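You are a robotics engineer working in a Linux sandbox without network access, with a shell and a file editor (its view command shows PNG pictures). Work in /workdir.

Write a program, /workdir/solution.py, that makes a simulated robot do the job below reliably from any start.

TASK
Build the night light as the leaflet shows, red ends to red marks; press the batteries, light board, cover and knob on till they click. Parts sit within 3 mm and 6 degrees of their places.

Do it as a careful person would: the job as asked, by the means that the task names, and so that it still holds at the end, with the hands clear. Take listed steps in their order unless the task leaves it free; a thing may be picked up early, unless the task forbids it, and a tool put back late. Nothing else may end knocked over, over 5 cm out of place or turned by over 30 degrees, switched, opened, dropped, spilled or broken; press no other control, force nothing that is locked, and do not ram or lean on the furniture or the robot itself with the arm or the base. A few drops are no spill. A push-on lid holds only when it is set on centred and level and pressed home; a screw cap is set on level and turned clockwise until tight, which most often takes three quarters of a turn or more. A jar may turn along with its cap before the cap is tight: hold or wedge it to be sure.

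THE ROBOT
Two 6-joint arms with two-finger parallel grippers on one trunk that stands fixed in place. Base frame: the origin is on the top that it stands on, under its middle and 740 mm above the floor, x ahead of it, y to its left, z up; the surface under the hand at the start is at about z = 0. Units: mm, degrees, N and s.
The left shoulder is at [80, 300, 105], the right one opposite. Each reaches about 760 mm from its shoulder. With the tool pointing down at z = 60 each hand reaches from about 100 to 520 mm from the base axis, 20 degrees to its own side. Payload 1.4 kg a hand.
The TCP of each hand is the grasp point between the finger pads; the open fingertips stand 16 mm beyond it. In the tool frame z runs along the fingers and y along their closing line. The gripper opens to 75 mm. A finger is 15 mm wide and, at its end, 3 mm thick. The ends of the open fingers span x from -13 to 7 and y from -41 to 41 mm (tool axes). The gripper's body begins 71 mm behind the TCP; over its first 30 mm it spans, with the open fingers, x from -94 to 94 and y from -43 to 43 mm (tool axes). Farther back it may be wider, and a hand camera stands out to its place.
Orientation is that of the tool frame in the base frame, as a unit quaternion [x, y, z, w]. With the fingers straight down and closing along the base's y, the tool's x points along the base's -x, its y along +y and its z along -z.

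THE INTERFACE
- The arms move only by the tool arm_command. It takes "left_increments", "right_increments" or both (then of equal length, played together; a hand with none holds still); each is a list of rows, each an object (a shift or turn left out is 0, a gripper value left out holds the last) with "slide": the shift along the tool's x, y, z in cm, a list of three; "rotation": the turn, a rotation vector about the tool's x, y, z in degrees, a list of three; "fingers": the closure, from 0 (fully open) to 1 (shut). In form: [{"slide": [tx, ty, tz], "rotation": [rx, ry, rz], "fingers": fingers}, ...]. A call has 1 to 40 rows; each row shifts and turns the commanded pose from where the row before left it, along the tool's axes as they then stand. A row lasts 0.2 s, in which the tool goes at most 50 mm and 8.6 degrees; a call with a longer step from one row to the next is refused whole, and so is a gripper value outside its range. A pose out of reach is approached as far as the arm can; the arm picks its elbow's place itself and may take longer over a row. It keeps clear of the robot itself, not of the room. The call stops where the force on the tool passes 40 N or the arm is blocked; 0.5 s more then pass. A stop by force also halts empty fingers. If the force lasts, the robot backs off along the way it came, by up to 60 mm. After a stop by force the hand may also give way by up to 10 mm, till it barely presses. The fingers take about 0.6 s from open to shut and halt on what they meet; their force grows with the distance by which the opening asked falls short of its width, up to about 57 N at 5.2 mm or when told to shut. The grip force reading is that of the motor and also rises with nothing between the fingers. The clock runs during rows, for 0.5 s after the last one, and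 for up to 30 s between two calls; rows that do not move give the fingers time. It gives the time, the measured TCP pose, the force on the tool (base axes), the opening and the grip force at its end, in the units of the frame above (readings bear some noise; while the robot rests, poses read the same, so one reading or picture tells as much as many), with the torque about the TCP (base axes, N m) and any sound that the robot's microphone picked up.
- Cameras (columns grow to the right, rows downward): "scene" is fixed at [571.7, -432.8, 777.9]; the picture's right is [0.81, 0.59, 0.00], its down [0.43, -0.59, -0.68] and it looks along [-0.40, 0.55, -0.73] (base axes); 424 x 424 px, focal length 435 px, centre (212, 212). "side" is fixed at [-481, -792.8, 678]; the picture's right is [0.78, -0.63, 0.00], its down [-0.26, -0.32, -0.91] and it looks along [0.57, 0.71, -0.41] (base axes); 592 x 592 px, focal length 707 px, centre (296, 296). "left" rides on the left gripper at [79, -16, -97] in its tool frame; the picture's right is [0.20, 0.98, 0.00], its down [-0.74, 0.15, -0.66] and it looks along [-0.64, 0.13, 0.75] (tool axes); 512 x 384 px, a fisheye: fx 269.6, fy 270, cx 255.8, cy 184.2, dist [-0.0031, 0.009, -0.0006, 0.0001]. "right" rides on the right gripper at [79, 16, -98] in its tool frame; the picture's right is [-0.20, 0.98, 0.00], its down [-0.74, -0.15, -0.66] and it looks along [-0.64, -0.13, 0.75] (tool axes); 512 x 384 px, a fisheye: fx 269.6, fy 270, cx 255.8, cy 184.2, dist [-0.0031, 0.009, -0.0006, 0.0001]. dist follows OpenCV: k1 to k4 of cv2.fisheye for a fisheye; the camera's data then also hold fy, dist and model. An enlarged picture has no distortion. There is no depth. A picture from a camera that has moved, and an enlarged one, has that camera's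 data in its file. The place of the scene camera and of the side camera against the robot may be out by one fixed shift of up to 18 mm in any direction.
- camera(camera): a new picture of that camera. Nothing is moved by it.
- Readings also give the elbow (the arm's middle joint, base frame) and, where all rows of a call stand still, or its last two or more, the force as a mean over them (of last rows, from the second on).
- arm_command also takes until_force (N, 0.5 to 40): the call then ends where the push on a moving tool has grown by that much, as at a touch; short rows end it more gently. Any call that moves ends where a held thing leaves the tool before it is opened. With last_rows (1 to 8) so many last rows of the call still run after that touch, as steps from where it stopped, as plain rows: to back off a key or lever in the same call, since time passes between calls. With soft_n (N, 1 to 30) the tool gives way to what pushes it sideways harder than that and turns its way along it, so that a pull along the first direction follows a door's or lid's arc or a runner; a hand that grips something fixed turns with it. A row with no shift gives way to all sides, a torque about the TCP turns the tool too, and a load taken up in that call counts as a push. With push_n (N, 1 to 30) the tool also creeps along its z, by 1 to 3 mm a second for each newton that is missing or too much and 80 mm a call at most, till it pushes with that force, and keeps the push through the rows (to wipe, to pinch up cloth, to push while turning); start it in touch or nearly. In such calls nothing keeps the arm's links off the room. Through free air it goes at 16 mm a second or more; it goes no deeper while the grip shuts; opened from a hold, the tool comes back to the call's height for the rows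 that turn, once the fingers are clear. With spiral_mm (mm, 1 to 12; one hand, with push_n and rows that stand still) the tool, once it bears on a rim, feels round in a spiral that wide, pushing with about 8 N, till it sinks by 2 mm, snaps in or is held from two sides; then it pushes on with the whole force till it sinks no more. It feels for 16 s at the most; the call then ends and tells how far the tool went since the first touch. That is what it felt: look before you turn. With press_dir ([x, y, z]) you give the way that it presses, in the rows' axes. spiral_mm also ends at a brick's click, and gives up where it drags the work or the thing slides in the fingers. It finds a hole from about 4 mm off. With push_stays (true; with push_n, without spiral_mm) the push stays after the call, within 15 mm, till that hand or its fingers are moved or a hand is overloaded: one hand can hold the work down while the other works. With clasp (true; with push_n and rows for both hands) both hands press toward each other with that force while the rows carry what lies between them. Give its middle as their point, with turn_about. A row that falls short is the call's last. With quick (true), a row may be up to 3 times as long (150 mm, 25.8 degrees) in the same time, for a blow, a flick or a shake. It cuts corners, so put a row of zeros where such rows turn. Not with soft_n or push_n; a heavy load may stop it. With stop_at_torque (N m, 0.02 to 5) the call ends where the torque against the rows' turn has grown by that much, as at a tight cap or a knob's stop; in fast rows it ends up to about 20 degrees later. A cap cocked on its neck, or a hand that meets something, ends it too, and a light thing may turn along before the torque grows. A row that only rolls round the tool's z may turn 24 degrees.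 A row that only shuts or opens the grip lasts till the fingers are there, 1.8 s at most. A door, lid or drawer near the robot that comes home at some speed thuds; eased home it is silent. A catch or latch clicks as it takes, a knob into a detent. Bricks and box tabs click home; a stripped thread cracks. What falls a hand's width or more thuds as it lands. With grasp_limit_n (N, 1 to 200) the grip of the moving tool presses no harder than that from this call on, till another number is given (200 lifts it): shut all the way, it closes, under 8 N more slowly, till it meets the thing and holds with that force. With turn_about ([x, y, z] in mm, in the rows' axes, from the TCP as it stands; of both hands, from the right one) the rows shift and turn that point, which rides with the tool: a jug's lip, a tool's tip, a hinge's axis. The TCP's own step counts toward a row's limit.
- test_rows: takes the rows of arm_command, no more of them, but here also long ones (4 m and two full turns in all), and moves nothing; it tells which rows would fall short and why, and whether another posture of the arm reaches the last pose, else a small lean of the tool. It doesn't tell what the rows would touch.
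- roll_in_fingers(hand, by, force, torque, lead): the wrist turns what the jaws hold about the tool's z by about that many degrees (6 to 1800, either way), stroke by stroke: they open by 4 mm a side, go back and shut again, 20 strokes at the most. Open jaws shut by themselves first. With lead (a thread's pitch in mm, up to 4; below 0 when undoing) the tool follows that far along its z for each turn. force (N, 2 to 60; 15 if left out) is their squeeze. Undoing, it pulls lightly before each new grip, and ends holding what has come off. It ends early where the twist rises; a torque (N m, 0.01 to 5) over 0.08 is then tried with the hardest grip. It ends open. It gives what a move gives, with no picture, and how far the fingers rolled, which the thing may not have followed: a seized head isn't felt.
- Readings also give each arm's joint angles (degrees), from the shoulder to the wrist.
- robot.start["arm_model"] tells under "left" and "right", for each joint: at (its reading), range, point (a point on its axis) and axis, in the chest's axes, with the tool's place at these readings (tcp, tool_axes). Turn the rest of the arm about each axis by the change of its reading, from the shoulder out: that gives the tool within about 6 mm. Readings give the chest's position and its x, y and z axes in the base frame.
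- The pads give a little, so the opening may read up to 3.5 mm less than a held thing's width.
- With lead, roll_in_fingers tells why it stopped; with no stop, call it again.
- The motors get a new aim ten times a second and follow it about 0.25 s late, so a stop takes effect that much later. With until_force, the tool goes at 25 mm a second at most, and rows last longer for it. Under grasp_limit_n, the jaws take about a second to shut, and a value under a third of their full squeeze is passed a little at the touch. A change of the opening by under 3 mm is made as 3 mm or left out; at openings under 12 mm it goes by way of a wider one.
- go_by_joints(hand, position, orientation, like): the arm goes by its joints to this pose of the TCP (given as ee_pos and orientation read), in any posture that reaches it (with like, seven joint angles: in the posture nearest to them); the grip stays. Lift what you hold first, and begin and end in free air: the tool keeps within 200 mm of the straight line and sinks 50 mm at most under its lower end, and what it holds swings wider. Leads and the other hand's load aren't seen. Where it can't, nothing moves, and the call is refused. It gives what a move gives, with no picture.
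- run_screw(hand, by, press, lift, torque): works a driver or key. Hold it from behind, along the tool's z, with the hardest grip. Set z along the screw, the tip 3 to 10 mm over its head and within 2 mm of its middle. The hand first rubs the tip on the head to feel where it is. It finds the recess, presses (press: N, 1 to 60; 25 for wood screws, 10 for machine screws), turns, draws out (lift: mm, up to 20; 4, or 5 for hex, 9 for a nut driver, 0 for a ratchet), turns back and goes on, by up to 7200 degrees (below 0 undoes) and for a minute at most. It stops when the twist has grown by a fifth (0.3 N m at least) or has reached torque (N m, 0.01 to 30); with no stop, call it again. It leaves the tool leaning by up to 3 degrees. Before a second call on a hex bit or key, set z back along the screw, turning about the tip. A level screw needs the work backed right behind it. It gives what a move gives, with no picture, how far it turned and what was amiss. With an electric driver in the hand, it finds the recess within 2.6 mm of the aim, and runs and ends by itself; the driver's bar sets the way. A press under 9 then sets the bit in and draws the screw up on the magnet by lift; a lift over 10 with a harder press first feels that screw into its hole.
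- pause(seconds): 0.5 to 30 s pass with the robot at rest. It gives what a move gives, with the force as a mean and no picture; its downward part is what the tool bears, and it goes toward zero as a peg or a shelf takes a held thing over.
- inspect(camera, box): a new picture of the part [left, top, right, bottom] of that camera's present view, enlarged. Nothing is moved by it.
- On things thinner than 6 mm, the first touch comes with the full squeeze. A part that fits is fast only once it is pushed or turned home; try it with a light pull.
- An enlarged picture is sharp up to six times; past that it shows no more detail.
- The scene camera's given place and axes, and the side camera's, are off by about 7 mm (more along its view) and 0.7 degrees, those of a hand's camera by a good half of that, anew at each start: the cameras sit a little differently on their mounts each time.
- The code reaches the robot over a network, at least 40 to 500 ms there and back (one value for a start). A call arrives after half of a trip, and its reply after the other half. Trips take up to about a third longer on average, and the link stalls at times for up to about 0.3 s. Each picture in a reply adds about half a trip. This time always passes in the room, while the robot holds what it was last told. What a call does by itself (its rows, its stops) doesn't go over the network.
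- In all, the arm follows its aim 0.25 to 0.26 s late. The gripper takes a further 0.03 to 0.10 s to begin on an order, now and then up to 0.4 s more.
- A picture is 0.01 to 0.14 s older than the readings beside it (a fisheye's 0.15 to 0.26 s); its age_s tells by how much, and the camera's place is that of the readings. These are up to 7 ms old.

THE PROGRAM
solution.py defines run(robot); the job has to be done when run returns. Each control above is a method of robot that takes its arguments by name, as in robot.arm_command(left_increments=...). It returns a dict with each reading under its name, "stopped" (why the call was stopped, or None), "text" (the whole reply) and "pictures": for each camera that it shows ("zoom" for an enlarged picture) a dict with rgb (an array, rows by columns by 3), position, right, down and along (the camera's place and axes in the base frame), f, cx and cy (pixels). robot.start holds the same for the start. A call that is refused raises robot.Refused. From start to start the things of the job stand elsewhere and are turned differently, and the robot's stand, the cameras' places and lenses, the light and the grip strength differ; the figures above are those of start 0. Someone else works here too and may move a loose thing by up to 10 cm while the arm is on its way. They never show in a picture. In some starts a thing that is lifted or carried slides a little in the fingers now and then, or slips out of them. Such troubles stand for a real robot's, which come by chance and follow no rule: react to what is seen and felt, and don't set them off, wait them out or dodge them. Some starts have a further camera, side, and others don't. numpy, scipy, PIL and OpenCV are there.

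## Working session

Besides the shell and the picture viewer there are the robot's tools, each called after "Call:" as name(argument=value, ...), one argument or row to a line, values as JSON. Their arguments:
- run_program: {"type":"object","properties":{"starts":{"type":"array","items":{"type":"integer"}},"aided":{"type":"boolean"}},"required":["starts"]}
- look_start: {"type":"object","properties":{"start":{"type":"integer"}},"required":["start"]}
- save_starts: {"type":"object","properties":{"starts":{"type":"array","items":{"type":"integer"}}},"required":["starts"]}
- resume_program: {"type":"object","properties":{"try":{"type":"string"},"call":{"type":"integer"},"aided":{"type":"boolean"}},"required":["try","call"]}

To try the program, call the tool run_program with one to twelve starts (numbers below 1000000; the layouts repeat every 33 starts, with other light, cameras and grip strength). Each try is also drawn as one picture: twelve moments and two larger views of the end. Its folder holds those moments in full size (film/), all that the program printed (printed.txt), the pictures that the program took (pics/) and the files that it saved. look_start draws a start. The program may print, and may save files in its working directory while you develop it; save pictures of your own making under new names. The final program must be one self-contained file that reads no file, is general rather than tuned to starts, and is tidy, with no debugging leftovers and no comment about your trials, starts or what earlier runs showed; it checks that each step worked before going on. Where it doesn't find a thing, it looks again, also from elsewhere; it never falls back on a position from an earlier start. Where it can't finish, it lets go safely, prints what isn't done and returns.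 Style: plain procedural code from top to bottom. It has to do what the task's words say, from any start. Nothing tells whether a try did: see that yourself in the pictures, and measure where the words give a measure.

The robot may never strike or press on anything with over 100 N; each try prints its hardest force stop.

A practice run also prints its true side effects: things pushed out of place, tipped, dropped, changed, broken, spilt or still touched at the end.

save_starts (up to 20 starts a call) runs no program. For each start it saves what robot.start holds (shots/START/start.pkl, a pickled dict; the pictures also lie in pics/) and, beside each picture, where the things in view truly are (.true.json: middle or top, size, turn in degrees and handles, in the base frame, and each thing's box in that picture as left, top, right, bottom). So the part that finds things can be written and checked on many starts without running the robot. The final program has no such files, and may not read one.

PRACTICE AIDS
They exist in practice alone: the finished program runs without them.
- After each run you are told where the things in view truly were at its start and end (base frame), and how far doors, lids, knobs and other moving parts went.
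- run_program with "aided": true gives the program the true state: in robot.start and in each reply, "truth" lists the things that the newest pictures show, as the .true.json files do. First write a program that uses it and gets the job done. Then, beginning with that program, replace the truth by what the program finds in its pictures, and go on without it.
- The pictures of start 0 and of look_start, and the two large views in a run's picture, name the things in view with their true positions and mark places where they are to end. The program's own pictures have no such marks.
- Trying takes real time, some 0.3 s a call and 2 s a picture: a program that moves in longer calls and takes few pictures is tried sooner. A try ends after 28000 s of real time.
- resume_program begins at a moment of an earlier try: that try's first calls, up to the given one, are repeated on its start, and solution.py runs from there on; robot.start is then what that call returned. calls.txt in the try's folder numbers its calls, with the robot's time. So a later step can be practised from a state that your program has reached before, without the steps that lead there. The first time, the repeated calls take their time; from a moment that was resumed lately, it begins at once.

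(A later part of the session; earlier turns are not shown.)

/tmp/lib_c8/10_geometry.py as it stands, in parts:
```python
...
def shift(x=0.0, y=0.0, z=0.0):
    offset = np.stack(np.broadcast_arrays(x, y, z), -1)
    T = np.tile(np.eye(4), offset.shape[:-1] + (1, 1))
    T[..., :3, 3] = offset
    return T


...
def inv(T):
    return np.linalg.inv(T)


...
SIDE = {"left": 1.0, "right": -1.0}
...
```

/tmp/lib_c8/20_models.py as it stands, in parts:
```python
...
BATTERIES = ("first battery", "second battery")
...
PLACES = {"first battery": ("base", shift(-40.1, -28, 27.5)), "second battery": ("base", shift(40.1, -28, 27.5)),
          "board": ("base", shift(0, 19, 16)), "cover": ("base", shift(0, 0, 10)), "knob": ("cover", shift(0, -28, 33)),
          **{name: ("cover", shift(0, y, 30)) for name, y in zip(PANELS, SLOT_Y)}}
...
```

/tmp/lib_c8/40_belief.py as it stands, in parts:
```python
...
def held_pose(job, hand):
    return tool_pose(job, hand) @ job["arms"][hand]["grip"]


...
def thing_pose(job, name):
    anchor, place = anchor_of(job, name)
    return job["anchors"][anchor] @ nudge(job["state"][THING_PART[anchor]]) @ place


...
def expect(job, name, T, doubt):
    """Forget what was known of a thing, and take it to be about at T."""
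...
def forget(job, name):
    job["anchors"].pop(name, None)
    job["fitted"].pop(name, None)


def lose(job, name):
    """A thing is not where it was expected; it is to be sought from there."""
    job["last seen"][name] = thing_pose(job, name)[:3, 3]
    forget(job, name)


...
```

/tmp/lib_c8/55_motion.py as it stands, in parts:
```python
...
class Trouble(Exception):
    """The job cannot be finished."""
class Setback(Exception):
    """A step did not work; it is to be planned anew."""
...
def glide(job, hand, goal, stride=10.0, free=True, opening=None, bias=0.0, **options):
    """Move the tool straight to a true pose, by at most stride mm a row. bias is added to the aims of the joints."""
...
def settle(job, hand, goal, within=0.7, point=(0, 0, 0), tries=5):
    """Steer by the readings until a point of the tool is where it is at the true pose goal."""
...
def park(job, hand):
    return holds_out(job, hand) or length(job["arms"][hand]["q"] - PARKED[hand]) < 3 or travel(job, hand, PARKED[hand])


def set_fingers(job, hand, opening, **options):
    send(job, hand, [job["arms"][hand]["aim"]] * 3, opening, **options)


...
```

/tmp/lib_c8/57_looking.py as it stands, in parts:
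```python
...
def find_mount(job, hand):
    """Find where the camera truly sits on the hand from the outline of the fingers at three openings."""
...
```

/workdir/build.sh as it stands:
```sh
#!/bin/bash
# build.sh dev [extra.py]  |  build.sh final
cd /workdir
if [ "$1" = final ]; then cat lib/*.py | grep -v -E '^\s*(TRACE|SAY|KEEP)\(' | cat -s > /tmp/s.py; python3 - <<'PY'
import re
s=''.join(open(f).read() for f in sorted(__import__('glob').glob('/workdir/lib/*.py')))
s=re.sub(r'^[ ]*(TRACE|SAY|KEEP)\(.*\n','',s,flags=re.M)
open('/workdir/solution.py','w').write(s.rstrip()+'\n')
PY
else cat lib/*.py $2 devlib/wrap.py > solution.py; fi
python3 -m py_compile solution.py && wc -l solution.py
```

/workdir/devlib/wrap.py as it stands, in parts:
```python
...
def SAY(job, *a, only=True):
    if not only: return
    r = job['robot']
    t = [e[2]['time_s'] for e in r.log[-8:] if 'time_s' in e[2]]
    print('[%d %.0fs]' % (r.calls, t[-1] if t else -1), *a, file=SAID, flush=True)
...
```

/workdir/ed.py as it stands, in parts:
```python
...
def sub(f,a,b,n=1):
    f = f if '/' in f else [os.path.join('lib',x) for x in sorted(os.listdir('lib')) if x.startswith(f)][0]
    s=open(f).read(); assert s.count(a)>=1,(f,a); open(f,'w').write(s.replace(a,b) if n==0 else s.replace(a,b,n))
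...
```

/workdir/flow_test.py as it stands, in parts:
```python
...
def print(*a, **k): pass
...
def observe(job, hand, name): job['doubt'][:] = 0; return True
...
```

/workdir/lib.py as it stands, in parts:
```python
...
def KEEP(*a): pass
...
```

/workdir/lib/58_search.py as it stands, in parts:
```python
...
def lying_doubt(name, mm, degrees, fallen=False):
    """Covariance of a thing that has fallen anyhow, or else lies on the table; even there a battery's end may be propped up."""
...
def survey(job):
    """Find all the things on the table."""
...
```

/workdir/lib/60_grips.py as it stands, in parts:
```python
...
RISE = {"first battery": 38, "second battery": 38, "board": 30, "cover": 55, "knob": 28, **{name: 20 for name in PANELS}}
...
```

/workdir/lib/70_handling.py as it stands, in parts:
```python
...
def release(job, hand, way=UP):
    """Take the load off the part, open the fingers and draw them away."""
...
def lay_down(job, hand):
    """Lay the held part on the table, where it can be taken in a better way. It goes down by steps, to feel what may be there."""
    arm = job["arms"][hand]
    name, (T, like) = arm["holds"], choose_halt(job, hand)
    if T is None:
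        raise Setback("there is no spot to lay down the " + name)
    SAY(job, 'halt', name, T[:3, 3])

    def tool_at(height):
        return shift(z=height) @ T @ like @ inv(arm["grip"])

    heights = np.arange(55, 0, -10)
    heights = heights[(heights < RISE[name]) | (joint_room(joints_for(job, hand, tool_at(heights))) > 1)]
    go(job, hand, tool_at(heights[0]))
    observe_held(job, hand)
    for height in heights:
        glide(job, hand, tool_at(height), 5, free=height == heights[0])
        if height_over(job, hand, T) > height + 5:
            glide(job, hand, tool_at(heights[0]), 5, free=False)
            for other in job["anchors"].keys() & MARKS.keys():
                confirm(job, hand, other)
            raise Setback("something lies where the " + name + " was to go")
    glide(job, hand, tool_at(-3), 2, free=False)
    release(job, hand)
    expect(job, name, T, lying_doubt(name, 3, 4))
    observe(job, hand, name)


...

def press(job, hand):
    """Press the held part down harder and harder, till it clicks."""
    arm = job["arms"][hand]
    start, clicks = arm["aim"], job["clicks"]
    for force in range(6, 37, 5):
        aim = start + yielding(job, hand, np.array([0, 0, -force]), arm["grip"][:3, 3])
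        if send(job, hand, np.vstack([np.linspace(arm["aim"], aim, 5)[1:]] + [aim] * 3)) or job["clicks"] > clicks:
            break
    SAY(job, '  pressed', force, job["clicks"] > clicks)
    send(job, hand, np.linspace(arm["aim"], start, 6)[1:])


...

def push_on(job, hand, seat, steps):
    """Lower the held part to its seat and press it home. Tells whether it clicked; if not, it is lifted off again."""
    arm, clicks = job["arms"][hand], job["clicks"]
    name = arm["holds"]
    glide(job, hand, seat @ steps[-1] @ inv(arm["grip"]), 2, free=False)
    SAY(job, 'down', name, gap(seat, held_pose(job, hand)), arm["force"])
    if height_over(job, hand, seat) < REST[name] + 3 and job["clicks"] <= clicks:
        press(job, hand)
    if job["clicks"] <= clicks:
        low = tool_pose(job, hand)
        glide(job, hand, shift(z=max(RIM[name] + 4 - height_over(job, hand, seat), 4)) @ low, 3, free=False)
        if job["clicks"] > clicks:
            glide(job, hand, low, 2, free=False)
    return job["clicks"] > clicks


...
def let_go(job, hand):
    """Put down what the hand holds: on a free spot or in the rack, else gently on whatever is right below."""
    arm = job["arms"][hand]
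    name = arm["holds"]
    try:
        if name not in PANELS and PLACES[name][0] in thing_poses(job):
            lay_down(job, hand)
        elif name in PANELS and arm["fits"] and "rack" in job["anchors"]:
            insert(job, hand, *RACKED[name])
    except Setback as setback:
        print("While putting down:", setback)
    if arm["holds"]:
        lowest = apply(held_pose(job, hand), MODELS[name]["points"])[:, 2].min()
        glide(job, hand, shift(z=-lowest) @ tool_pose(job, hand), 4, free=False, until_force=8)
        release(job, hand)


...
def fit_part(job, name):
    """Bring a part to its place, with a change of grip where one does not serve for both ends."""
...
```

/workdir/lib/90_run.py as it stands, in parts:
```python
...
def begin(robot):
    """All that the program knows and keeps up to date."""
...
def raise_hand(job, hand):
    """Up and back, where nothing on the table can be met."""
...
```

```bash
cd /workdir && cat lib/60_grips.py; cat lib.py devlib/wrap.py
```

```text
# ---------------------------------------------------------------- choosing a grip

def grip_pose(x, y, tip, heading, pitch):
    """The tool in a part's frame: fingertips down to the height tip over (x, y), pitched about their closing line."""
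    tool = turn(Z, heading) @ DOWN @ turn(Y, pitch)
    lowest = apply(tool, [(-5, 0, 16), (6, 0, 16), (-17, 0, 2)])[:, 2].min()
    pad = apply(tool, (0, 0, 11))
    return shift(x - pad[0], y - pad[1], tip - lowest) @ tool


def grips_from(side, spots, pitches, steepest=35):
    """Grips on the side of a part that is up in the frame side: the tool's pose in the part's frame, the way out from there,
    the width, a cost, and whether the part can be fitted so."""
    return [{"tool": side @ grip_pose(x, y, tip, heading, pitch), "out": side[:3, 2], "width": width,
             "cost": cost + 0.4 * abs(pitch) + 0.01 * pitch ** 2, "fits": fits and abs(pitch) <= steepest}
            for x, y, tip, heading, width, cost, fits in spots for pitch in pitches]


def panel_grips(name):
    """A panel is fitted by its top. One that has fallen may be taken by a side or the foot, or, lying flat, by two edges."""
    tips = {"wave": ((0, 32), (30, 32)), "hill": ((35, 55),), "mountain": ((0, 78), (36, 76)),
            "sun": ((0, 105), (20, 96), (28, 96), (50, 66))}[name]
    spots = [(x, 0, tip, 0, 4.0, abs(x) * 0.3, True) for offset, tip in tips for x in sorted({offset, -offset})]
    grips, coarse = grips_from(np.eye(4), spots, np.arange(-75, 76, 5.0), 75), np.arange(-60, 61, 15.0)
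    for way in (-1, 1):
        spots = [(-way * z, 0, 40, 0, 4.0, -15, False) for z in (25, panel_top(name, 60) - 12)]
        grips += grips_from(turn(Y, 90 * way), spots, coarse)
    grips += grips_from(turn(Y, 180), [(x, 0, tip, 0, 4.0, 0, False) for x, tip in ((0, -20), (-48, -34), (48, -34))], coarse)
    spans = [(0, 3.5, 90, 60.0), (0, 7, 90, 60.0)]
    for x in {"wave": (0, -45, 45), "hill": (0, -38, 38), "mountain": (), "sun": (-51, 51)}[name]:
        foot, top = TAB * (abs(x) > 30), panel_top(name, x + np.arange(-5, 6)).max()
        spans.append((x, (foot + top) / 2, 0, top - foot))
    spots = [(x, z, tip, heading + flip, width, 30 + 5 * tip + 0.2 * abs(x), False)
             for x, z, heading, width in spans for flip in (0, 180) for tip in (-1, -2.5)]
    return grips + grips_from(turn(X, 90), spots, (-45, -30, -15, 0, 15, 30, 45))


def grips_of(name):
    if name in PANELS:
        return panel_grips(name)
    if name in BATTERIES:
        spots = [(x, 0, -5.3, heading, 14.2, abs(x) * 2, x == 0) for x in (0, -12, 12) for heading in (0, 180)]
        spots += [(0, 0, -5.3, heading, 50.0, 30, False) for heading in (90, -90)]
    elif name == "board":
        spots = [(x, 0, 6.5, heading, 36.0, abs(x), abs(x) < 15) for x in (0, -10, 10, -30, 30) for heading in (0, 180)]
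    elif name == "cover":
        spots = [(x, 19, 33.5, heading, 49.4, abs(x), abs(x) < 15) for x in (0, -12, 12, -25, 25) for heading in (0, 180)]
    else:
        spots = [(0, 0, 4.0, 0, 21.8, 0, True)]
    return grips_from(np.eye(4), spots, np.arange(-60, 36, 5.0))


def stances_of(name, purpose):
    """How the hand may be turned about a part to "take", "fit" or "lay" it: the turns, what they add to its height, their costs.

    A turn either leaves the part as it looks, or leans it by what it will put up with."""
    spins = np.arange(0, 360, 15) if name == "knob" else (0, 180) if name in PANELS else (0,)
    if name in PANELS:
        leans, lift, cost = (0, -2.5, 2.5), 0.0, 8.0
    elif name in BATTERIES:
        leans, lift, cost = (0, -10, 10, -20, 20, -30, 30), 0.17 * (purpose == "take"), 1.0
    else:
        leans, lift, cost = (0, -6, 6, -12, 12) if purpose == "take" and name == "board" else (0,), 0.25, 4.0
    spins, leans = (v.ravel() for v in np.meshgrid(spins, leans))
    return turn(Z, spins) @ turn(X, leans), lift * np.abs(leans), cost * np.abs(leans)


GRIPS = {name: grips_of(name) for name in PLACES}
RISE = {"first battery": 38, "second battery": 38, "board": 30, "cover": 55, "knob": 28, **{name: 20 for name in PANELS}}
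PLAY = {"take": 12, "fit": 7, "lay": 8}
UNFIT = -2000.0
REGRIP = {name: -250.0 if name in PANELS else -70.0 for name in PLACES}


def rate_grips(job, hand, name, where, grips, purpose):
    """How well the hand gets to each grip on the part at the pose where, out of it, and straight up from there.

    Gives for each grip a score (UNFIT where it does not, very low where the fingertips brush something on their way in,
    lower where it was tried before), and the turn, the lift and the way out of its best stance."""
    turns, lifts, costs = stances_of(name, purpose)
    tools = shift(z=lifts) @ where @ turns @ np.array([grip["tool"] for grip in grips])[:, None]
    ups = outs = np.broadcast_to(UP, tools.shape[:2] + (3,))
    if name in PANELS and purpose == "take":
        outs = np.einsum("sij,gj->gsi", (where @ turns)[:, :3, :3], [grip["out"] for grip in grips])
    ways = RISE[name] * np.array([0 * ups, 0.5 * outs, outs, ups])
    q = true_joints(arm_errors(job, hand), shift(*np.moveaxis(ways, -1, 0)) @ tools, hand)
    reach = joint_room(q).min(0)
    score = np.full(reach.shape, UNFIT)
    room = surroundings(job, hand, name, parked=True)
    widths = np.array([grip["width"] for grip in grips])[:, None]
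    for width in np.unique(widths):
        fit = (widths == width) & (reach > 1.5)
        if fit.any():
            balls = hand_balls(hand, min(75, width + PLAY[purpose]))
            free, wide = (clearance(job, hand, q[:, fit], some, room).min(0) for some in (balls, balls[30:]))
            merit = 3 * np.minimum(wide, 12) + 4 * np.minimum(reach[fit], 8) + 5 * np.minimum(free, 1)
            brushes = (free > -4) & (wide > -0.5) & (purpose == "take")
            score[fit] = np.where(free > -0.5, merit, np.where(brushes, merit - 300 + 30 * free, UNFIT))
    for tried in job["arms"][hand]["tried"]:
        unlike = length(gap(tried, tools) / np.repeat((40, 25), 3))
        score -= 50 * np.exp(-unlike ** 2)
    best = (score - costs).argmax(1)
    return (score - costs).max(1), turns[best], lifts[best], outs[np.arange(len(grips)), best]


def rate_held(job, hand, where, purpose):
    """How well the hand brings the part that it holds to the pose where, and how the part is then turned."""
    arm = job["arms"][hand]
    scores, turns, *_ = rate_grips(job, hand, arm["holds"], where, [{"tool": inv(arm["grip"]), "width": arm["width"]}], purpose)
    return scores[0], turns[0]


def best_pick(job, name, where, fit_scores):
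    """The best way to take a part from the pose where. fit_scores rates, for each hand that may, every grip at the part's place."""
    picks = []
    for hand, later in fit_scores.items():
        scores, turns, lifts, outs = rate_grips(job, hand, name, where, GRIPS[name], "take")
        scores += np.maximum(later, REGRIP[name]) - [grip["cost"] for grip in GRIPS[name]]
        k = scores.argmax()
        picks.append({"hand": hand, "grip": GRIPS[name][k], "turn": turns[k], "lift": lifts[k], "out": outs[k],
                      "score": scores[k], "direct": later[k] > REGRIP[name]})
    return max(picks, key=lambda pick: pick["score"])


def rate_place(job, name):
    fits = [grip["fits"] for grip in GRIPS[name]]
    return {hand: np.where(fits, rate_grips(job, hand, name, place_of(job, name), GRIPS[name], "fit")[0], UNFIT) for hand in SIDE}


def choose_halt(job, hand):
    """A free spot on the table where the hand can lay the part that it holds, to take it anew: its pose there, and the turn."""
    name = job["arms"][hand]["holds"]
    random, fit_scores, room = job["random"], rate_place(job, name), surroundings(job, hand)
    spots = GROUND + random.uniform(-20, 20, GROUND.shape) * (1, 1, 0)
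    free = np.minimum(outside(room, spots + (0, 0, 5)), length(spots[:, :2]) - 60) - length(BULK[name]["points"][:, :2]).max()
    fitter = max(SIDE, key=lambda h: fit_scores[h].max())
    weights = ramp(free, 0, 50) * (beyond_ground(room, spots) < 20) * (spots[:, 0] > 60)
    weights = weights * np.prod([ramp(FROM_FOOT[h], 120, 220) * ramp(FROM_FOOT[h], 540, 380) for h in (hand, fitter)], 0)
    best = UNFIT / 2, None, None
    for n, spot in enumerate(spots[random.choice(len(spots), 150, p=(weights + 1e-9) / (weights + 1e-9).sum())]):
        T = shift(*spot[:2], height_of(job, name)) @ turn(Z, random.uniform(-180, 180))
        score, like = rate_held(job, hand, T, "lay")
        if score > 0 and weights.max() > 0:
            score += best_pick(job, name, T, fit_scores)["score"] - 0.03 * length(spot - tool_pose(job, hand)[:3, 3])
            best = max(best, (score, T, like), key=lambda halt: halt[0])
        if best[0] > 200 - 2 * n:
            break
    return best[1:]


def choose_meeting(job, giver):
    """Joint angles at which a hand can hold out its panel in mid-air, and how the other hand then takes it."""
    arm, random, taker = job["arms"][giver], job["random"], OTHER[giver]
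    name, count = arm["holds"], 4000
    fit_scores = {taker: rate_place(job, name)[taker]}
    poses = shift(*random.uniform((150, -120, 160), (450, 120, 360), (count, 3)).T)
    poses[:, :3, :3] = Rotation.from_quat(random.normal(0, 1, (count, 4))).as_matrix()
    q = true_joints(arm_errors(job, giver), poses @ inv(arm["grip"]), giver)
    poses, q = poses[joint_room(q) > 8], q[joint_room(q) > 8]
    clear = clearance(job, giver, q, arm_balls(job, giver), surroundings(job, giver, parked=True)) > 40
    best = None, {"score": UNFIT / 2}
    for T, joints in zip(poses[clear][:40], q[clear]):
        meeting = {**job, "anchors": {**job["anchors"], name: T}, "arms": {**job["arms"], giver: {**arm, "q": joints}}}
        best = max(best, (joints, best_pick(meeting, name, T, fit_scores)), key=lambda plan: plan[1]["score"])
    return best


import json, glob, pickle, os, sys, time
for _f in sorted(glob.glob('/workdir/lib/*.py')): exec(compile(open(_f).read(), _f, 'exec'))
from mont import mont
np.set_printoptions(precision=2, suppress=True, linewidth=220)
TRUE = {'lamp base': 'base', 'slotted cover': 'cover', 'panel rack': 'rack', 'light board': 'board', 'battery': 'first battery', 'battery2': 'second battery', 'dimmer knob': 'knob', 'battery rest': 'rest', 'leaflet': 'leaflet', **{p + ' panel': p for p in PANELS}}
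def true_pose(t):
    return shift(*t['centre'][:2], t['foot_top_z'][0] + (7.1 if t['name'] == 'battery' else 0)) @ turn(Z, t['yaw'])
def layout(s):
    th = {}
    for f in sorted(glob.glob(f'/workdir/shots/{s % 33}/pics/*.true.json')):
        for t in json.load(open(f))['things']:
            k = t['name']
            if k == 'battery' and 'battery' in th and np.hypot(*(np.array(th['battery']['centre']) - t['centre'])[:2]) > 10: k = 'battery2'
            th[k] = t
    return {TRUE[k]: true_pose(t) for k, t in th.items()}
def SAY(job, *a, only=True): print(*a) if only else None
def TRACE(*a): pass
def KEEP(*a): pass
def load_job(run, tag):
    L = pickle.load(open(f'/workdir/runs/{run}/log.pkl', 'rb'))
    key = [k for k in L['jobs'] if tag == k[0] or tag == k[1]][0]
    job = {'goals': dict(PLACES), **pickle.loads(L['jobs'][key])}
    for arm in job['arms'].values(): arm.setdefault('tried', [])
    return job, L
_LOGS = {}
def load_trace(run, n):
    """the trace n of a run with its picture"""
    if run not in _LOGS: _LOGS[run] = pickle.load(open(f'/workdir/runs/{run}/log.pkl', 'rb'))
    L = _LOGS[run]
    t = [t for t in L['traces'] if t['n'] == n][0]
    k = sum(e[0] == 'inspect' for e in L['log'][:t['call'] + 1])
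    f = sorted(glob.glob(f'/workdir/runs/{run}/pics/*_zoom.png'), key=lambda f: int(os.path.basename(f).split('_')[0]))[k - 1]
    hand = L['log'][t['call']][1]['camera']
    p = dict(L['log'][t['call']][2]['pictures']['zoom'], rgb=cv2.imread(f)[..., ::-1])
    pic = prepare(p, t['tone'])
    pic['hand'] = model_of(hand_solids(t['opening'][hand])), inv(t['mount'][hand])
    others = [pic['hand'] if k == 'hand' else (MODELS[k], P) for k, P in t['others']]
    return t, pic, others, hand
def overlay(pic, model, poses, others):
    im = cv2.cvtColor(np.ascontiguousarray(pic['rgb']), cv2.COLOR_RGB2BGR)
    for T, c in poses:
        s = outline_samples(pic, model, T, others, 6.0)
        for u, v in project(pic, apply(T, s['P'])): cv2.circle(im, (int(round(u * 8)), int(round(v * 8))), 6, c, -1, cv2.LINE_AA, 3)
    return im


# ---------------------------------------------------------------- development wrapper
import pickle, time, traceback, sys
np.set_printoptions(precision=1, suppress=True, linewidth=200)
TRUE = {'lamp base': 'base', 'slotted cover': 'cover', 'panel rack': 'rack', 'light board': 'board', 'battery': 'first battery', 'dimmer knob': 'knob', 'battery rest': 'rest', 'leaflet': 'leaflet', **{p + ' panel': p for p in PANELS}}
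SAID = open('said.txt', 'w')
DEV = {'n': 0, 'traces': []}
def true_pose(t):
    return shift(*t['centre'][:2], t['foot_top_z'][0] + (7.1 if t['name'] == 'battery' else 0)) @ turn(Z, t['yaw'])
class Logged:
    def __init__(self, robot):
        self.r = robot; self.log = []; self.start = robot.start; self.Refused = robot.Refused; self.calls = 0; self.last = robot.start
        self.log.append(('start', {}, self.strip(robot.start), 0))
    def strip(self, r):
        d = {k: v for k, v in r.items() if k != 'pictures'}
        d['pictures'] = {k: {a: b for a, b in p.items() if a != 'rgb'} for k, p in r.get('pictures', {}).items()}
        return d
    def __getattr__(self, name):
        f = getattr(self.r, name)
        def call(**kw):
            t = time.time()
            r = f(**kw)
            self.calls += 1; self.last = r
            self.log.append((name, kw, self.strip(r), time.time() - t))
            return r
        return call
def SAY(job, *a, only=True):
    if not only: return
    r = job['robot']
    t = [e[2]['time_s'] for e in r.log[-8:] if 'time_s' in e[2]]
    print('[%d %.0fs]' % (r.calls, t[-1] if t else -1), *a, file=SAID, flush=True)
def overlay(pic, model, poses, others):
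    im = cv2.cvtColor(np.ascontiguousarray(pic['rgb']), cv2.COLOR_RGB2BGR)
    for T, c in poses:
        try:
            s = outline_samples(pic, model, T, others, 6.0)
            for u, v in project(pic, apply(T, s['P'])): cv2.circle(im, (int(round(u * 8)), int(round(v * 8))), 6, c, -1, cv2.LINE_AA, 3)
        except Exception: pass
    return im
def TRACE(job, tag, model, pic, T, fit, others, label):
    DEV['n'] += 1
    SAY(job, '  #%d %s %s share %.2f n %d odd %.0f moved' % (DEV['n'], tag, label, fit['share'], fit['count'], fit.get('oddness', -1)), gap(T, fit['pose']))
    im = overlay(pic, model, [(T, (255, 0, 255)), (fit['pose'], (0, 255, 0))], others)
    cv2.putText(im, '%d %s %s %.2f' % (DEV['n'], tag, label, fit['share']), (4, 16), 0, 0.55, (0, 255, 255), 2)
    cv2.imwrite('t%03d.jpg' % DEV['n'], im, [cv2.IMWRITE_JPEG_QUALITY, 80])
    DEV['traces'].append({'n': DEV['n'], 'call': job['robot'].calls, 'tag': tag, 'name': label, 'T': T, 'fit': fit, 'q': {h: a['q'] for h, a in job['arms'].items()},
                          'mount': {h: a['mount'] for h, a in job['arms'].items()}, 'tone': pic['tone'],
                          'others': [(next((k for k, m in MODELS.items() if m is o), 'hand'), P) for o, P in others],
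                          'opening': {h: a['opening'] for h, a in job['arms'].items()}})
def KEEP(job, tag):
    DEV.setdefault('jobs', {})[(job['robot'].calls, tag)] = pickle.dumps({k: ({h: {a: ({x: y for x, y in b.items() if isinstance(x, str) and x not in ('rgb', 'feature', 'balanced')} if a == 'lens' else b) for a, b in arm.items()} for h, arm in v.items()} if k == 'arms' else v) for k, v in job.items() if k not in ('robot', 'fixed')})
real_run = run
def run(robot):
    r = Logged(robot); t = time.process_time()
    try:
        real_run(r)
    except Exception:
        traceback.print_exc(file=sys.stdout)
    finally:
        print('calls', r.calls, 'cpu %.0f' % (time.process_time() - t))
        pickle.dump({'log': r.log, **DEV}, open('log.pkl', 'wb'))
```

```bash
cd /workdir && ./build.sh dev && grep -n -E "=====|DROPPED|down|pressed|try|SETBACK|closed|STOPPED" runs/023_start0/said.txt | head -60; cat lib/50_room.py | head -170
```

```text
2196 solution.py
46:[61 116s] ===== first battery left score 115 True out [0. 0. 1.] pitch 10
49:[67 136s] closed first battery 12.9 [ 0.4 -0.8 -0.2 -0.  -0.1 -0.1]
51:[70 146s] DROPPED first battery [248.9 138.3 106.3] after 276 None
52:[70 146s] SETBACK test drop
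55:[73 150s] ===== first battery left score 93 True out [0. 0. 1.] pitch 5
57:[77 163s] closed first battery 12.9 [ 0.2 -0.7  0.   0.2 -0.  -0.1]
65:[93 191s] try first battery base (0, 0) 0
66:[94 193s] down first battery [ -0.7  -0.9   4.8 -30.    0.1  -0.1] [0.2 1.1 3.4]
67:[101 207s]   pressed 36 False
71:[111 222s] try first battery base (0, 0) 0
72:[112 226s] down first battery [  3.4  -6.2   4.7 -31.6  -0.8  -0.2] [ 0.4 -1.1 -0.2]
73:[119 240s]   pressed 36 False
77:[129 256s] try first battery base (0, 1.3) 0
78:[130 261s] down first battery [  3.6 -19.6  20.3 -36.1  -1.3  -1.5] [-0.  -1.6  0.3]
82:[139 276s] try first battery base (0, -1.3) 0
83:[140 281s] down first battery [  3.3 -22.1  21.4 -36.   -1.4  -1.5] [ 0.6 -0.7 -0.1]
87:[149 295s] try first battery base (1.5, 0.7) 0
88:[150 300s] down first battery [  5.7 -19.8  20.  -36.   -1.4  -1.4] [-0.7 -0.  -0.6]
92:[159 314s] try first battery base (-1.5, -0.7) 0
93:[160 319s] down first battery [  2.4 -21.8  20.8 -36.   -1.5  -1.3] [-0.1  0.6 -0.3]
105:[183 382s] SETBACK the base is not seen at its place
154:[244 532s]   STOPPED stopped in row 34 (left hand): the force on the tool changed by as much as was asked; the commanded pose now lies on the row's line, as far along as the tool got 12.9
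# ---------------------------------------------------------------- keeping clear

def along(T, start, end, radius, count):
    """A row of balls (x, y, z, radius) fixed to the frames T."""
    centres = apply(T, np.linspace(start, end, count))
    return np.concatenate([centres, np.full(centres.shape[:-1] + (1,), float(radius))], -1)


def hand_balls(hand, opening):
    """Balls (x, y, z, radius) that cover the hand, in the tool's frame."""
    finger = ((14, -3.5, 4.5, 1.5, 2), (8, -9, 4, 2.2, 2.5), (2, -14, 3.5, 2.6, 3), (-5, -20, 3, 3.3, 4),
              (-13, -26, 2, 4.4, 5), (-24, -35, 0, 7, 8), (-36, -45, -2, 10, 11), (-52, -80, -5, 14, 17))
    balls = [(x, side * (opening / 2 + y), z, r) for z, x0, x1, y, r in finger for x in np.linspace(x0, x1, 3) for side in (-1, 1)]
    balls += [(x, y, -78, 25) for x in (-76, -44, -12) for y in (-27, 27)] + [(-44, 0, -112, 38), (-44, 0, -145, 38)]
    return np.array(balls + [(x, -SIDE[hand] * y, z, r) for x, y, z, r in ((84, 16, -106, 25), (52, 8, -114, 16), (20, 0, -120, 18))])


def load_balls(name, grip):
    """Small balls along the edges of a held thing, in the tool's frame."""
    points = MODELS[name]["points"]
    low, high = points.min(0), points.max(0)
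    grid = box(*(np.linspace(a, b, 2 + int((b - a) / 35)) for a, b in zip(low, high)))
    return np.c_[apply(grip, grid), np.ones(len(grid))]


def body_balls(job, hand, q, balls):
    """At the joint angles q: the balls of the upper arm, and those of the rest of the arm with the given tool balls."""
    upper, fore, wrist, housing, tool = true_frames(arm_errors(job, hand), q, hand)
    centres = apply(tool, balls[:, :3])
    outer = [np.concatenate([centres, np.broadcast_to(balls[:, 3:], centres.shape[:-1] + (1,))], -1),
             along(wrist, (0, 0, 0), (-25, 0, WRIST), 55, 2), along(fore, (-45, 0, 20), (-10, 0, FORE - 50), 48, 5)]
    return along(upper, (0, 0, 0), (0, 0, UPPER), 48, 6), np.concatenate(outer, -2)


def robot_balls(job, hand, parked=False):
    """Balls that cover the other arm, the pole between the arms and their feet."""
    other = OTHER[hand]
    q, balls, berth = job["arms"][other]["q"], hand_balls(other, job["arms"][other]["opening"]), 0
    if not holds_out(job, other):
        q, balls, berth = PARKED[other] if parked else q, hand_balls(other, 75)[36:], 16
    pole = [along(np.eye(4), (0, 0, 20), (0, 0, 60), 58, 2), along(np.eye(4), (-15, 0, 80), (-165, 0, 600), 36, 14)]
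    feet = [along(FOOT[h], (0, 0, -75), (0, 0, 0), 58, 3) for h in SIDE] + [along(FOOT[h], (3, -82, -69), (3, 82, -69), 38, 6) for h in SIDE]
    return np.vstack([np.vstack(body_balls(job, other, q, balls)) + (0, 0, 0, berth), *pole, *feet])


def surroundings(job, hand, without=None, parked=False):
    """What an arm has to keep clear of, without one thing if so told, and with the other arm where it is or parked."""
    shapes = [(BULK[name], T) for name, T in thing_poses(job).items() if name != without] + [(PLATE, FOOT[h] @ shift(z=-105)) for h in SIDE]
    planes = [model["planes"] @ inv(T) for model, T in shapes]
    unknown = [name for name in BULK if name not in (*thing_poses(job), "rest", *(arm["holds"] for arm in job["arms"].values()))]
    floor = max([BULK[name]["points"][:, 2].max() + 8 for name in unknown], default=0.0)
    starts = np.cumsum([0] + [len(p) for p in planes])
    return {"planes": np.vstack(planes).astype(np.float32), "balls": robot_balls(job, hand, parked),
            "first": np.concatenate([start + model["first"] for start, (model, _) in zip(starts, shapes)]),
            "bounds": ConvexHull(job["known ground"]).equations, "floor": floor}


def outside(shape, points):
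    """About how far the points are from a shape; below zero inside it."""
    heights = points.astype(np.float32) @ shape["planes"][:, :3].T + shape["planes"][:, 3]
    return np.maximum.reduceat(heights, shape["first"], axis=-1).min(-1)


def beyond_ground(room, points):
    """How far the points lie outside the part of the table that is known to be open."""
    return (points[..., :2] @ room["bounds"][:, :2].T + room["bounds"][:, 2]).max(-1)


def clearance(job, hand, q, balls, room):
    """Least distance between the arm and the room at each of the joint angles q.

    Height over the table counts for less up to where the small things end, as one of them may have been moved."""
    upper, outer = body_balls(job, hand, q, balls)
    centres, radii, n = outer[..., :3], outer[..., 3], len(balls)
    free = np.minimum(outside(room, centres), WALL_GAP - beyond_ground(room, centres))
    floor = np.minimum(room["floor"], 140 + np.maximum(centres[..., 0] - 60, 0))
    free = np.minimum(free, centres[..., 2] - floor + 1.5 * (radii < 3.5))
    squares = np.sum(centres ** 2, -1)[..., None] + np.sum(room["balls"][:, :3] ** 2, -1) - 2 * centres @ room["balls"][:, :3].T
    free = np.minimum(free, (np.sqrt(np.abs(squares)) - room["balls"][:, 3]).min(-1))
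    own = length(centres[..., :n, None, :] - upper[..., None, :, :3]) - upper[..., None, :, 3]
    free[..., :n] = np.minimum(free[..., :n], own.min(-1))
    height = np.interp((centres[..., 2] - radii).min(-1), (12, 67, 1000), (12, 24, 957))
    return np.minimum((free - radii).min(-1), height)


PLATE = model_of([(box((-40, 40), (-102, 102), (0, 12)), "dark")])
OTHER = {"left": "right", "right": "left"}
WALL_GAP = 175.0


def escape(job, hand, q, balls, room):
    """Small steps that lead from the joint angles q out of a narrow place."""
    steps, free = [q], clearance(job, hand, q[None], balls, room)[0]
    while free < 24 and len(steps) < 14:
        tool = frames(steps[-1], hand)[-1]
        out = UP - tool[:3, 2]
        ways = np.vstack([UP, -tool[:3, 2], out, job["random"].normal(0.4 * out, 1, (100, 3))])
        turns = job["random"].normal(0, 1.2, (len(ways), 6)) * (0, 0, 0, 1, 1, 1) * (np.arange(len(ways)) > 2)[:, None]
        ways = 9 * ways / length(ways)[:, None]
        q = solve_joints(shift(*ways.T) @ tool @ nudge(turns), hand)
        after = clearance(job, hand, q, balls, room)
        fit = (joint_room(q) > min(1.5, joint_room(steps[-1]))) & (after > free - 0.5)
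        if not fit.any():
            break
        best = np.where(fit, after + 0.15 * ways @ out, -np.inf).argmax()
        steps, free = steps + [q[best]], after[best]
    return steps


def route(job, hand, goal, balls, room):
    """Joint angles to pass on the way to the goal, or None where no clear way is found."""
    out, into = (escape(job, hand, q, balls, room) for q in (job["arms"][hand]["q"], goal))
    stops = way_between(job, hand, out[-1], into[-1], balls, room)
    return stops and out[1:] + stops + into[-2::-1]


def way_between(job, hand, start, goal, balls, room):
    """Grow a tree of clear moves from either end till the two meet, then cut the corners."""
    random, ends = job["random"], clearance(job, hand, np.array([start, goal]), balls, room)

    def toward(a, b, margin):
        """The clear part of the straight way from a to b, and whether that is all of it."""
        q = np.linspace(a, b, 2 + int(np.abs((b - a) * JOINT_TRAVEL).sum() / 16))
        near = [end - 1.0 + 0.08 * np.abs((q - p) * JOINT_TRAVEL).sum(-1) for end, p in zip(ends, (start, goal))]
        need = np.minimum(margin, np.minimum(*near))
        for k in range(1, len(q), 12):
            blocked = clearance(job, hand, q[k:k + 12], balls, room) < need[k:k + 12]
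            if blocked.any():
                return q[:k + blocked.argmax()], False
        return q, True

    def nearest(tree, q):
        return tree[length((np.array([way[-1] for way in tree]) - q) * JOINT_TRAVEL).argmin()]

    trees, aim = ([[start]], [[goal]]), goal
    for n, margin in enumerate(np.linspace(22, 12, 700)):
        way = nearest(trees[n % 2], aim)
        clear, _ = toward(way[-1], aim, margin)
        way = way + [clear[len(clear) * 3 // 4]]
        other = nearest(trees[1 - n % 2], way[-1])
        if toward(way[-1], other[-1], margin)[1]:
            break
        trees[n % 2].append(way)
        aim = start + random.uniform(-0.2, 1.2, 6) * (goal - start) + random.normal(0, 1, 6) * random.uniform(4, 30)
        aim = np.clip(aim + random.uniform(0, 1) * (PARKED[hand] - aim) * (0, 1, 1, 1, 1, 0), *(JOINT_RANGE + [[3], [-3]]))
    else:
        return None
    stops = way + other[::-1] if n % 2 == 0 else other + way[::-1]
    for _ in range(3):
        points = [q for a, b in zip(stops, stops[1:]) for q in np.linspace(a, b, 3, endpoint=False)][::-1]
        stops = stops[-1:]
        while points:
            last = next((k for k in range(len(points) - 1, 0, -1) if toward(stops[-1], points[k], margin)[1]), 0)
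            stops, points = stops + [points[last]], points[last + 1:]
        if len(stops) == 2:
            return [goal]
    return stops[-2::-1]


JOINT_TRAVEL = np.array([6.5, 6.5, 6.0, 4.5, 3.0, 2.0])
PARKED = {hand: np.array([8 * side, -35, 88, 80, 0, 0]) for hand, side in SIDE.items()}
```

```bash
cd /workdir && grep -h -E "pressed" runs/01[5-8]*/said.txt runs/023*/said.txt | awk '{print $4,$5}' | sort | uniq -c; for r in runs/01[68]* runs/023*; do grep -B3 -E "pressed.*False" $r/said.txt | grep -E "try|down|pressed" | sed "s|^|$r |"; done | cut -c1-170 | head -70
```

```text
     76 11 True
     68 16 True
     12 21 True
     31 36 False
      2 36 True
     62 4 False
      1 6 True
runs/016_start33 [232 469s] down wave (0, 0) [-0.3  0.  -0.   0.1 -0.   0.1] [-0.1  0.5  0.8]
runs/016_start33 [233 471s]   pressed 4 False
runs/016_start33 [258 519s] down hill (0, 0) [ 0.5 -1.   0.4 -0.3  0.   0.3] [-0.6  0.2  0.8]
runs/016_start33 [259 521s]   pressed 4 False
runs/016_start33 [280 568s] down mountain (0, 0) [ 0.  -0.9  1.1  0.1 -0.2 -0.1] [ 0.3 -1.6  3. ]
runs/016_start33 [281 570s]   pressed 4 False
runs/016_start33 [307 628s] down sun (0, 0) [ 0.4 -0.2  0.3 -0.4 -0.1 -0.2] [-0.4 -0.1  2.1]
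runs/016_start33 [308 630s]   pressed 4 False
runs/016_start36 [277 562s] down wave (0, 0) [ 0.6  0.6 -1.4 -0.   0.   0.1] [ 1.5 -0.7  1. ]
runs/016_start36 [278 564s]   pressed 4 False
runs/016_start36 [303 607s] down hill (0, 0) [ 1.3  0.4 -0.3 -0.  -0.2  0. ] [ 0.6 -0.6  1.7]
runs/016_start36 [304 609s]   pressed 4 False
runs/016_start36 [326 650s] down mountain (0, 0) [ 0.7 -0.7  0.3 -0.  -0.2  0. ] [ 1.6 -0.6  2.1]
runs/016_start36 [327 652s]   pressed 4 False
runs/016_start36 [442 836s] down sun (0, 0) [ 0.1 -0.9  2.7 -0.2 -0.3 -0.1] [ 0.5 -0.1  4.5]
runs/016_start36 [443 838s]   pressed 4 False
runs/016_start36 [454 855s] down sun (0, 0) [ 1.5 -1.   2.3 -0.1 -0.4 -0.1] [-0.1 -1.1  5.8]
runs/016_start36 [455 857s]   pressed 4 False
runs/016_start36 [466 874s] down sun (0, 1.2) [ 1.4 -0.9  2.3 -0.4 -0.6 -0.1] [-0.9  0.3  1.5]
runs/016_start36 [467 876s]   pressed 4 False
runs/016_start36 [475 890s] down sun (0, -1.2) [ 1.7 -1.2  2.  -0.1 -0.8  0.1] [-0.6  0.2  2.5]
runs/016_start36 [476 892s]   pressed 4 False
runs/016_start36 [485 906s] down sun (1.5, 0) [ 1.6 -1.5  2.4 -0.2 -0.4 -0. ] [-0.1 -0.2  4.2]
runs/016_start36 [486 908s]   pressed 4 False
runs/016_start36 [494 921s] down sun (-1.5, 0) [ 4.3 -0.4  1.9 -0.  -1.4 -0.2] [ 0.7 -0.1  1.3]
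runs/016_start36 [495 923s]   pressed 4 False
runs/016_start37 [232 479s] down wave (0, 0) [ 0.4 -0.4 -0.2 -0.1  0.1 -0. ] [0.4 0.8 2.6]
runs/016_start37 [233 481s]   pressed 4 False
runs/016_start37 [259 530s] down hill (0, 0) [ 1.4 -0.2 -0.1 -0.  -0.3  0.1] [-1.   0.8  1.8]
runs/016_start37 [260 532s]   pressed 4 False
runs/016_start37 [287 572s] down mountain (0, 0) [ 0.3 -0.4  0.3 -0.2 -0.3 -0.1] [-0.4 -1.1  3.8]
runs/016_start37 [288 574s]   pressed 4 False
runs/016_start37 [725 1206s] down sun (0, 1.2) [ 3.6 -0.   2.4 -0.1 -1.1  0. ] [0.2 0.  1.7]
runs/016_start37 [726 1208s]   pressed 4 False
runs/016_start38 [224 425s] down wave (0, 0) [ 0.  -0.  -0.4  0.2 -0.1  0. ] [ 0.5 -0.3  2. ]
runs/016_start38 [225 427s]   pressed 4 False
runs/016_start38 [250 474s] down hill (0, 0) [ 0.1  0.1  0.5  0.1 -0.   0. ] [2.7 0.4 3. ]
runs/016_start38 [251 476s]   pressed 4 False
runs/016_start38 [279 527s] down mountain (0, 0) [-0.2 -0.1  1.3  0.2 -0.   0. ] [2.9 0.7 3.4]
runs/016_start38 [280 529s]   pressed 4 False
runs/016_start39 [135 282s] down board (0, 0) [-0.2 -0.4  1.5 -0.3  0.1  0.1] [0.5 0.8 1.9]
runs/016_start39 [142 297s]   pressed 36 False
runs/016_start39 [149 307s] down board (0, 0) [ 0.1 -0.9  2.4 -0.2  0.2  0.1] [0.3 0.9 0.8]
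runs/016_start39 [156 322s]   pressed 36 False
runs/016_start39 [164 333s] down board (0, 1.2) [ 0.   0.5  1.1 -0.3  0.  -0.1] [0.  0.1 1.3]
runs/016_start39 [171 348s]   pressed 36 False
runs/016_start39 [263 526s] down wave (0, 0) [ 0.3  0.5  1.8  0.6 -0.2  0.2] [0.7 1.4 0.5]
runs/016_start39 [264 528s]   pressed 4 False
runs/016_start39 [285 572s] down hill (0, 0) [ 0.5  0.4 -0.2  0.1 -0.  -0.1] [1.2 3.3 3.7]
runs/016_start39 [286 574s]   pressed 4 False
runs/016_start39 [312 630s] down mountain (0, 0) [-0.4  0.1 -0.9 -0.3  0.3 -0. ] [0.3 1.8 1. ]
runs/016_start39 [313 633s]   pressed 4 False
runs/016_start39 [339 696s] down sun (0, 0) [ 0.3 -0.3  0.1 -0.  -0.1  0. ] [0.7 2.4 2.8]
runs/016_start39 [340 698s]   pressed 4 False
runs/016_start40 [193 390s] down wave (0, 0) [ 0.5 -0.2 -0.8  0.2 -0.2 -0. ] [0.2 0.2 3.4]
runs/016_start40 [194 392s]   pressed 4 False
runs/016_start40 [213 428s] down hill (0, 0) [ 0.5  0.7  0.3  0.4 -0.2 -0.1] [0.5 0.1 4.4]
runs/016_start40 [214 430s]   pressed 4 False
runs/016_start40 [232 467s] down mountain (0, 0) [ 0.2 -0.3 -0.2  0.3 -0.2 -0.1] [ 1. -0.  3.]
runs/016_start40 [233 469s]   pressed 4 False
runs/016_start40 [667 1153s] down sun (0, -2.4) [ 1.5  1.3  0.2  0.  -0.3  0.3] [0.2 0.5 2.9]
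runs/016_start40 [668 1156s]   pressed 4 False
runs/016_start41 [129 225s] down board (0, 0) [ 0.2 -0.1  1.   0.1 -0.1 -0.1] [-1.4 -1.1  2.1]
runs/016_start41 [136 239s]   pressed 36 False
runs/016_start41 [147 251s] down board (0, 0) [ 0.4 -0.2  0.8  0.  -0.2  0.1] [1.4 1.4 2.7]
runs/016_start41 [154 265s]   pressed 36 False
runs/016_start41 [165 277s] down board (0, 1.2) [-1.   1.   1.2  0.   0.1 -0.1] [0.5 0.5 0.3]
runs/016_start41 [172 291s]   pressed 36 False
runs/016_start41 [183 303s] down board (0, -1.2) [ 0.4 -0.7  1.   0.  -0.2  0.1] [0.1 0.4 0.6]
runs/016_start41 [190 317s]   pressed 36 False
```

```bash
cd /workdir && for r in runs/018* runs/023* runs/015*; do grep -B1 -E "pressed" $r/said.txt | grep -E "down|pressed" | paste - - | grep -v -E "wave|hill|mountain|sun" | grep -E "False|36 True" | sed "s|^|$r |"; done | cut -c1-190; echo; for r in runs/016* runs/018* runs/023* runs/015*; do grep -B1 -E "pressed" $r/said.txt | grep -E "down|pressed" | paste - - | grep battery | sed -E 's/\[[0-9]+ [0-9]+s\]//g; s/\(0, 0\)//; s/ +/ /g' | sed "s|^|${r#runs/} |"; done | awk '{print}' | cut -c1-130 | grep -E " -?(2[0-9]|3[0-9]|1[89])\.[0-9]? " | head -30
```

```text
runs/023_start0 [94 193s] down first battery [ -0.7  -0.9   4.8 -30.    0.1  -0.1] [0.2 1.1 3.4]	[101 207s]   pressed 36 False
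runs/023_start0 [112 226s] down first battery [  3.4  -6.2   4.7 -31.6  -0.8  -0.2] [ 0.4 -1.1 -0.2]	[119 240s]   pressed 36 False
runs/023_start3 [194 357s] down board [ 1.3 -1.   2.2 -0.1 -0.6  0. ] [ 1.1 -0.8  1.2]	[201 372s]   pressed 36 False
runs/023_start3 [210 383s] down board [ 1.7 -0.7  3.6 -0.2 -0.8 -0. ] [-0.4  0.1  2. ]	[217 398s]   pressed 36 False

018_start56  down second battery [ 0.8 0. 4.9 -20. -0.1 0.2] [ 1.7 -2.6 1.5]	 pressed 21 True
018_start62  down second battery [ 0.6 0.4 4.5 -20.1 0.2 0.2] [ 3.6 -4.4 1.7]	 pressed 11 True
023_start0  down first battery [ -0.7 -0.9 4.8 -30. 0.1 -0.1] [0.2 1.1 3.4]	 pressed 36 False
023_start0  down first battery [ 3.4 -6.2 4.7 -31.6 -0.8 -0.2] [ 0.4 -1.1 -0.2]	 pressed 36 False
023_start12  down first battery [ 0.7 -0.8 4.3 -19.8 0.1 -0.1] [ 1.9 -0.5 4.5]	 pressed 11 True
023_start22  down first battery [-1.1 0.9 5.2 20.2 0.3 -0. ] [ 0. -0.4 -0. ]	 pressed 11 True
023_start27  down first battery [-0.3 0.4 4.7 20.2 0.4 -0.1] [ 1.2 -0.3 0.5]	 pressed 11 True
023_start6  down first battery [-0. 0.3 4.8 30.2 0.3 0. ] [-0.5 0.3 2.9]	 pressed 11 True
```

```bash
cd /workdir && cp -r lib /tmp/lib_c9 && cat ed.py && python3 - <<'EOF'
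from ed import *
sub('70', '''def push_on(job, hand, seat, steps):
    """Lower the held part to its seat and press it home. Tells whether it clicked; if not, it is lifted off again."""
''', '''def poke(job, hand):
    """A battery that was pressed in vain is wedged, and would lift the base. Let go, and push it home with the fingertips."""
    arm, clicks = job["arms"][hand], job["clicks"]
    name, T = arm["holds"], held_pose(job, hand)
    release(job, hand)
    expect(job, name, T, lying_doubt(name, 2, 3, True))
    set_fingers(job, hand, 6)
    for _ in range(3):
        if not observe(job, hand, name):
            lose(job, name)
            raise Setback("the " + name + " has sprung out")
        touch = thing_pose(job, name) @ shift(z=11.5) @ inv(arm["meant"])
        glide(job, hand, shift(z=6) @ touch, 5)
        settle(job, hand, shift(z=6) @ touch)
        glide(job, hand, shift(z=-2) @ touch, 2, free=False)
        press(job, hand)
        glide(job, hand, shift(z=RISE[name]) @ touch, 5, free=False)
        if job["clicks"] > clicks:
            return
    raise Trouble("the " + name + " does not click home")


def push_on(job, hand, seat, steps):
    """Lower the held part to its seat and press it home. Tells whether it clicked; if not, it is lifted off again."""
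''')
sub('70', '''        press(job, hand)
    if job["clicks"] <= clicks:
        low = tool_pose''', '''        press(job, hand)
        if job["clicks"] <= clicks and name in BATTERIES:
            poke(job, hand)
    if job["clicks"] <= clicks:
        low = tool_pose''')
sub('70', '''            release(job, hand)
            job["fitted"][name] = holder''', '''            if arm["holds"]:
                release(job, hand)
            forget(job, name)
            job["fitted"][name] = holder''')
EOF
cat > devlib/exp10.py <<'EOF'


# ---------------------------------------------------------------- poke harness (practice only): the press in the grip is left out
plain_press = press
def press(job, hand):
    if job['arms'][hand]['holds'] in BATTERIES:
        SAY(job, 'PRESS LEFT OUT'); return
    plain_press(job, hand)
def run(robot):
    job = begin(robot)
    for hand in SIDE:
        raise_hand(job, hand); find_mount(job, hand)
    survey(job)
    KEEP(job, 'surveyed')
    for name in list(PLACES)[:2]:
        try:
            fit_part(job, name); print('fitted', name, end='; ')
        except Trouble as trouble:
            print('Stopped:', trouble); break
    for hand in SIDE: park(job, hand)
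EOF
./build.sh dev devlib/exp10.py
```

```text
import os
os.chdir('/workdir')
def sub(f,a,b,n=1):
    f = f if '/' in f else [os.path.join('lib',x) for x in sorted(os.listdir('lib')) if x.startswith(f)][0]
    s=open(f).read(); assert s.count(a)>=1,(f,a); open(f,'w').write(s.replace(a,b) if n==0 else s.replace(a,b,n))
def cut(f,start,end,new):
    """replace from the line starting with `start` up to (not incl.) the one starting with `end` (None: file end)"""
    f = f if '/' in f else [os.path.join('lib',x) for x in sorted(os.listdir('lib')) if x.startswith(f)][0]
    s=open(f).read(); i=s.index(start); j=len(s) if end is None else s.index(end,i+1)
    open(f,'w').write(s[:i]+new+s[j:])
2242 solution.py
```

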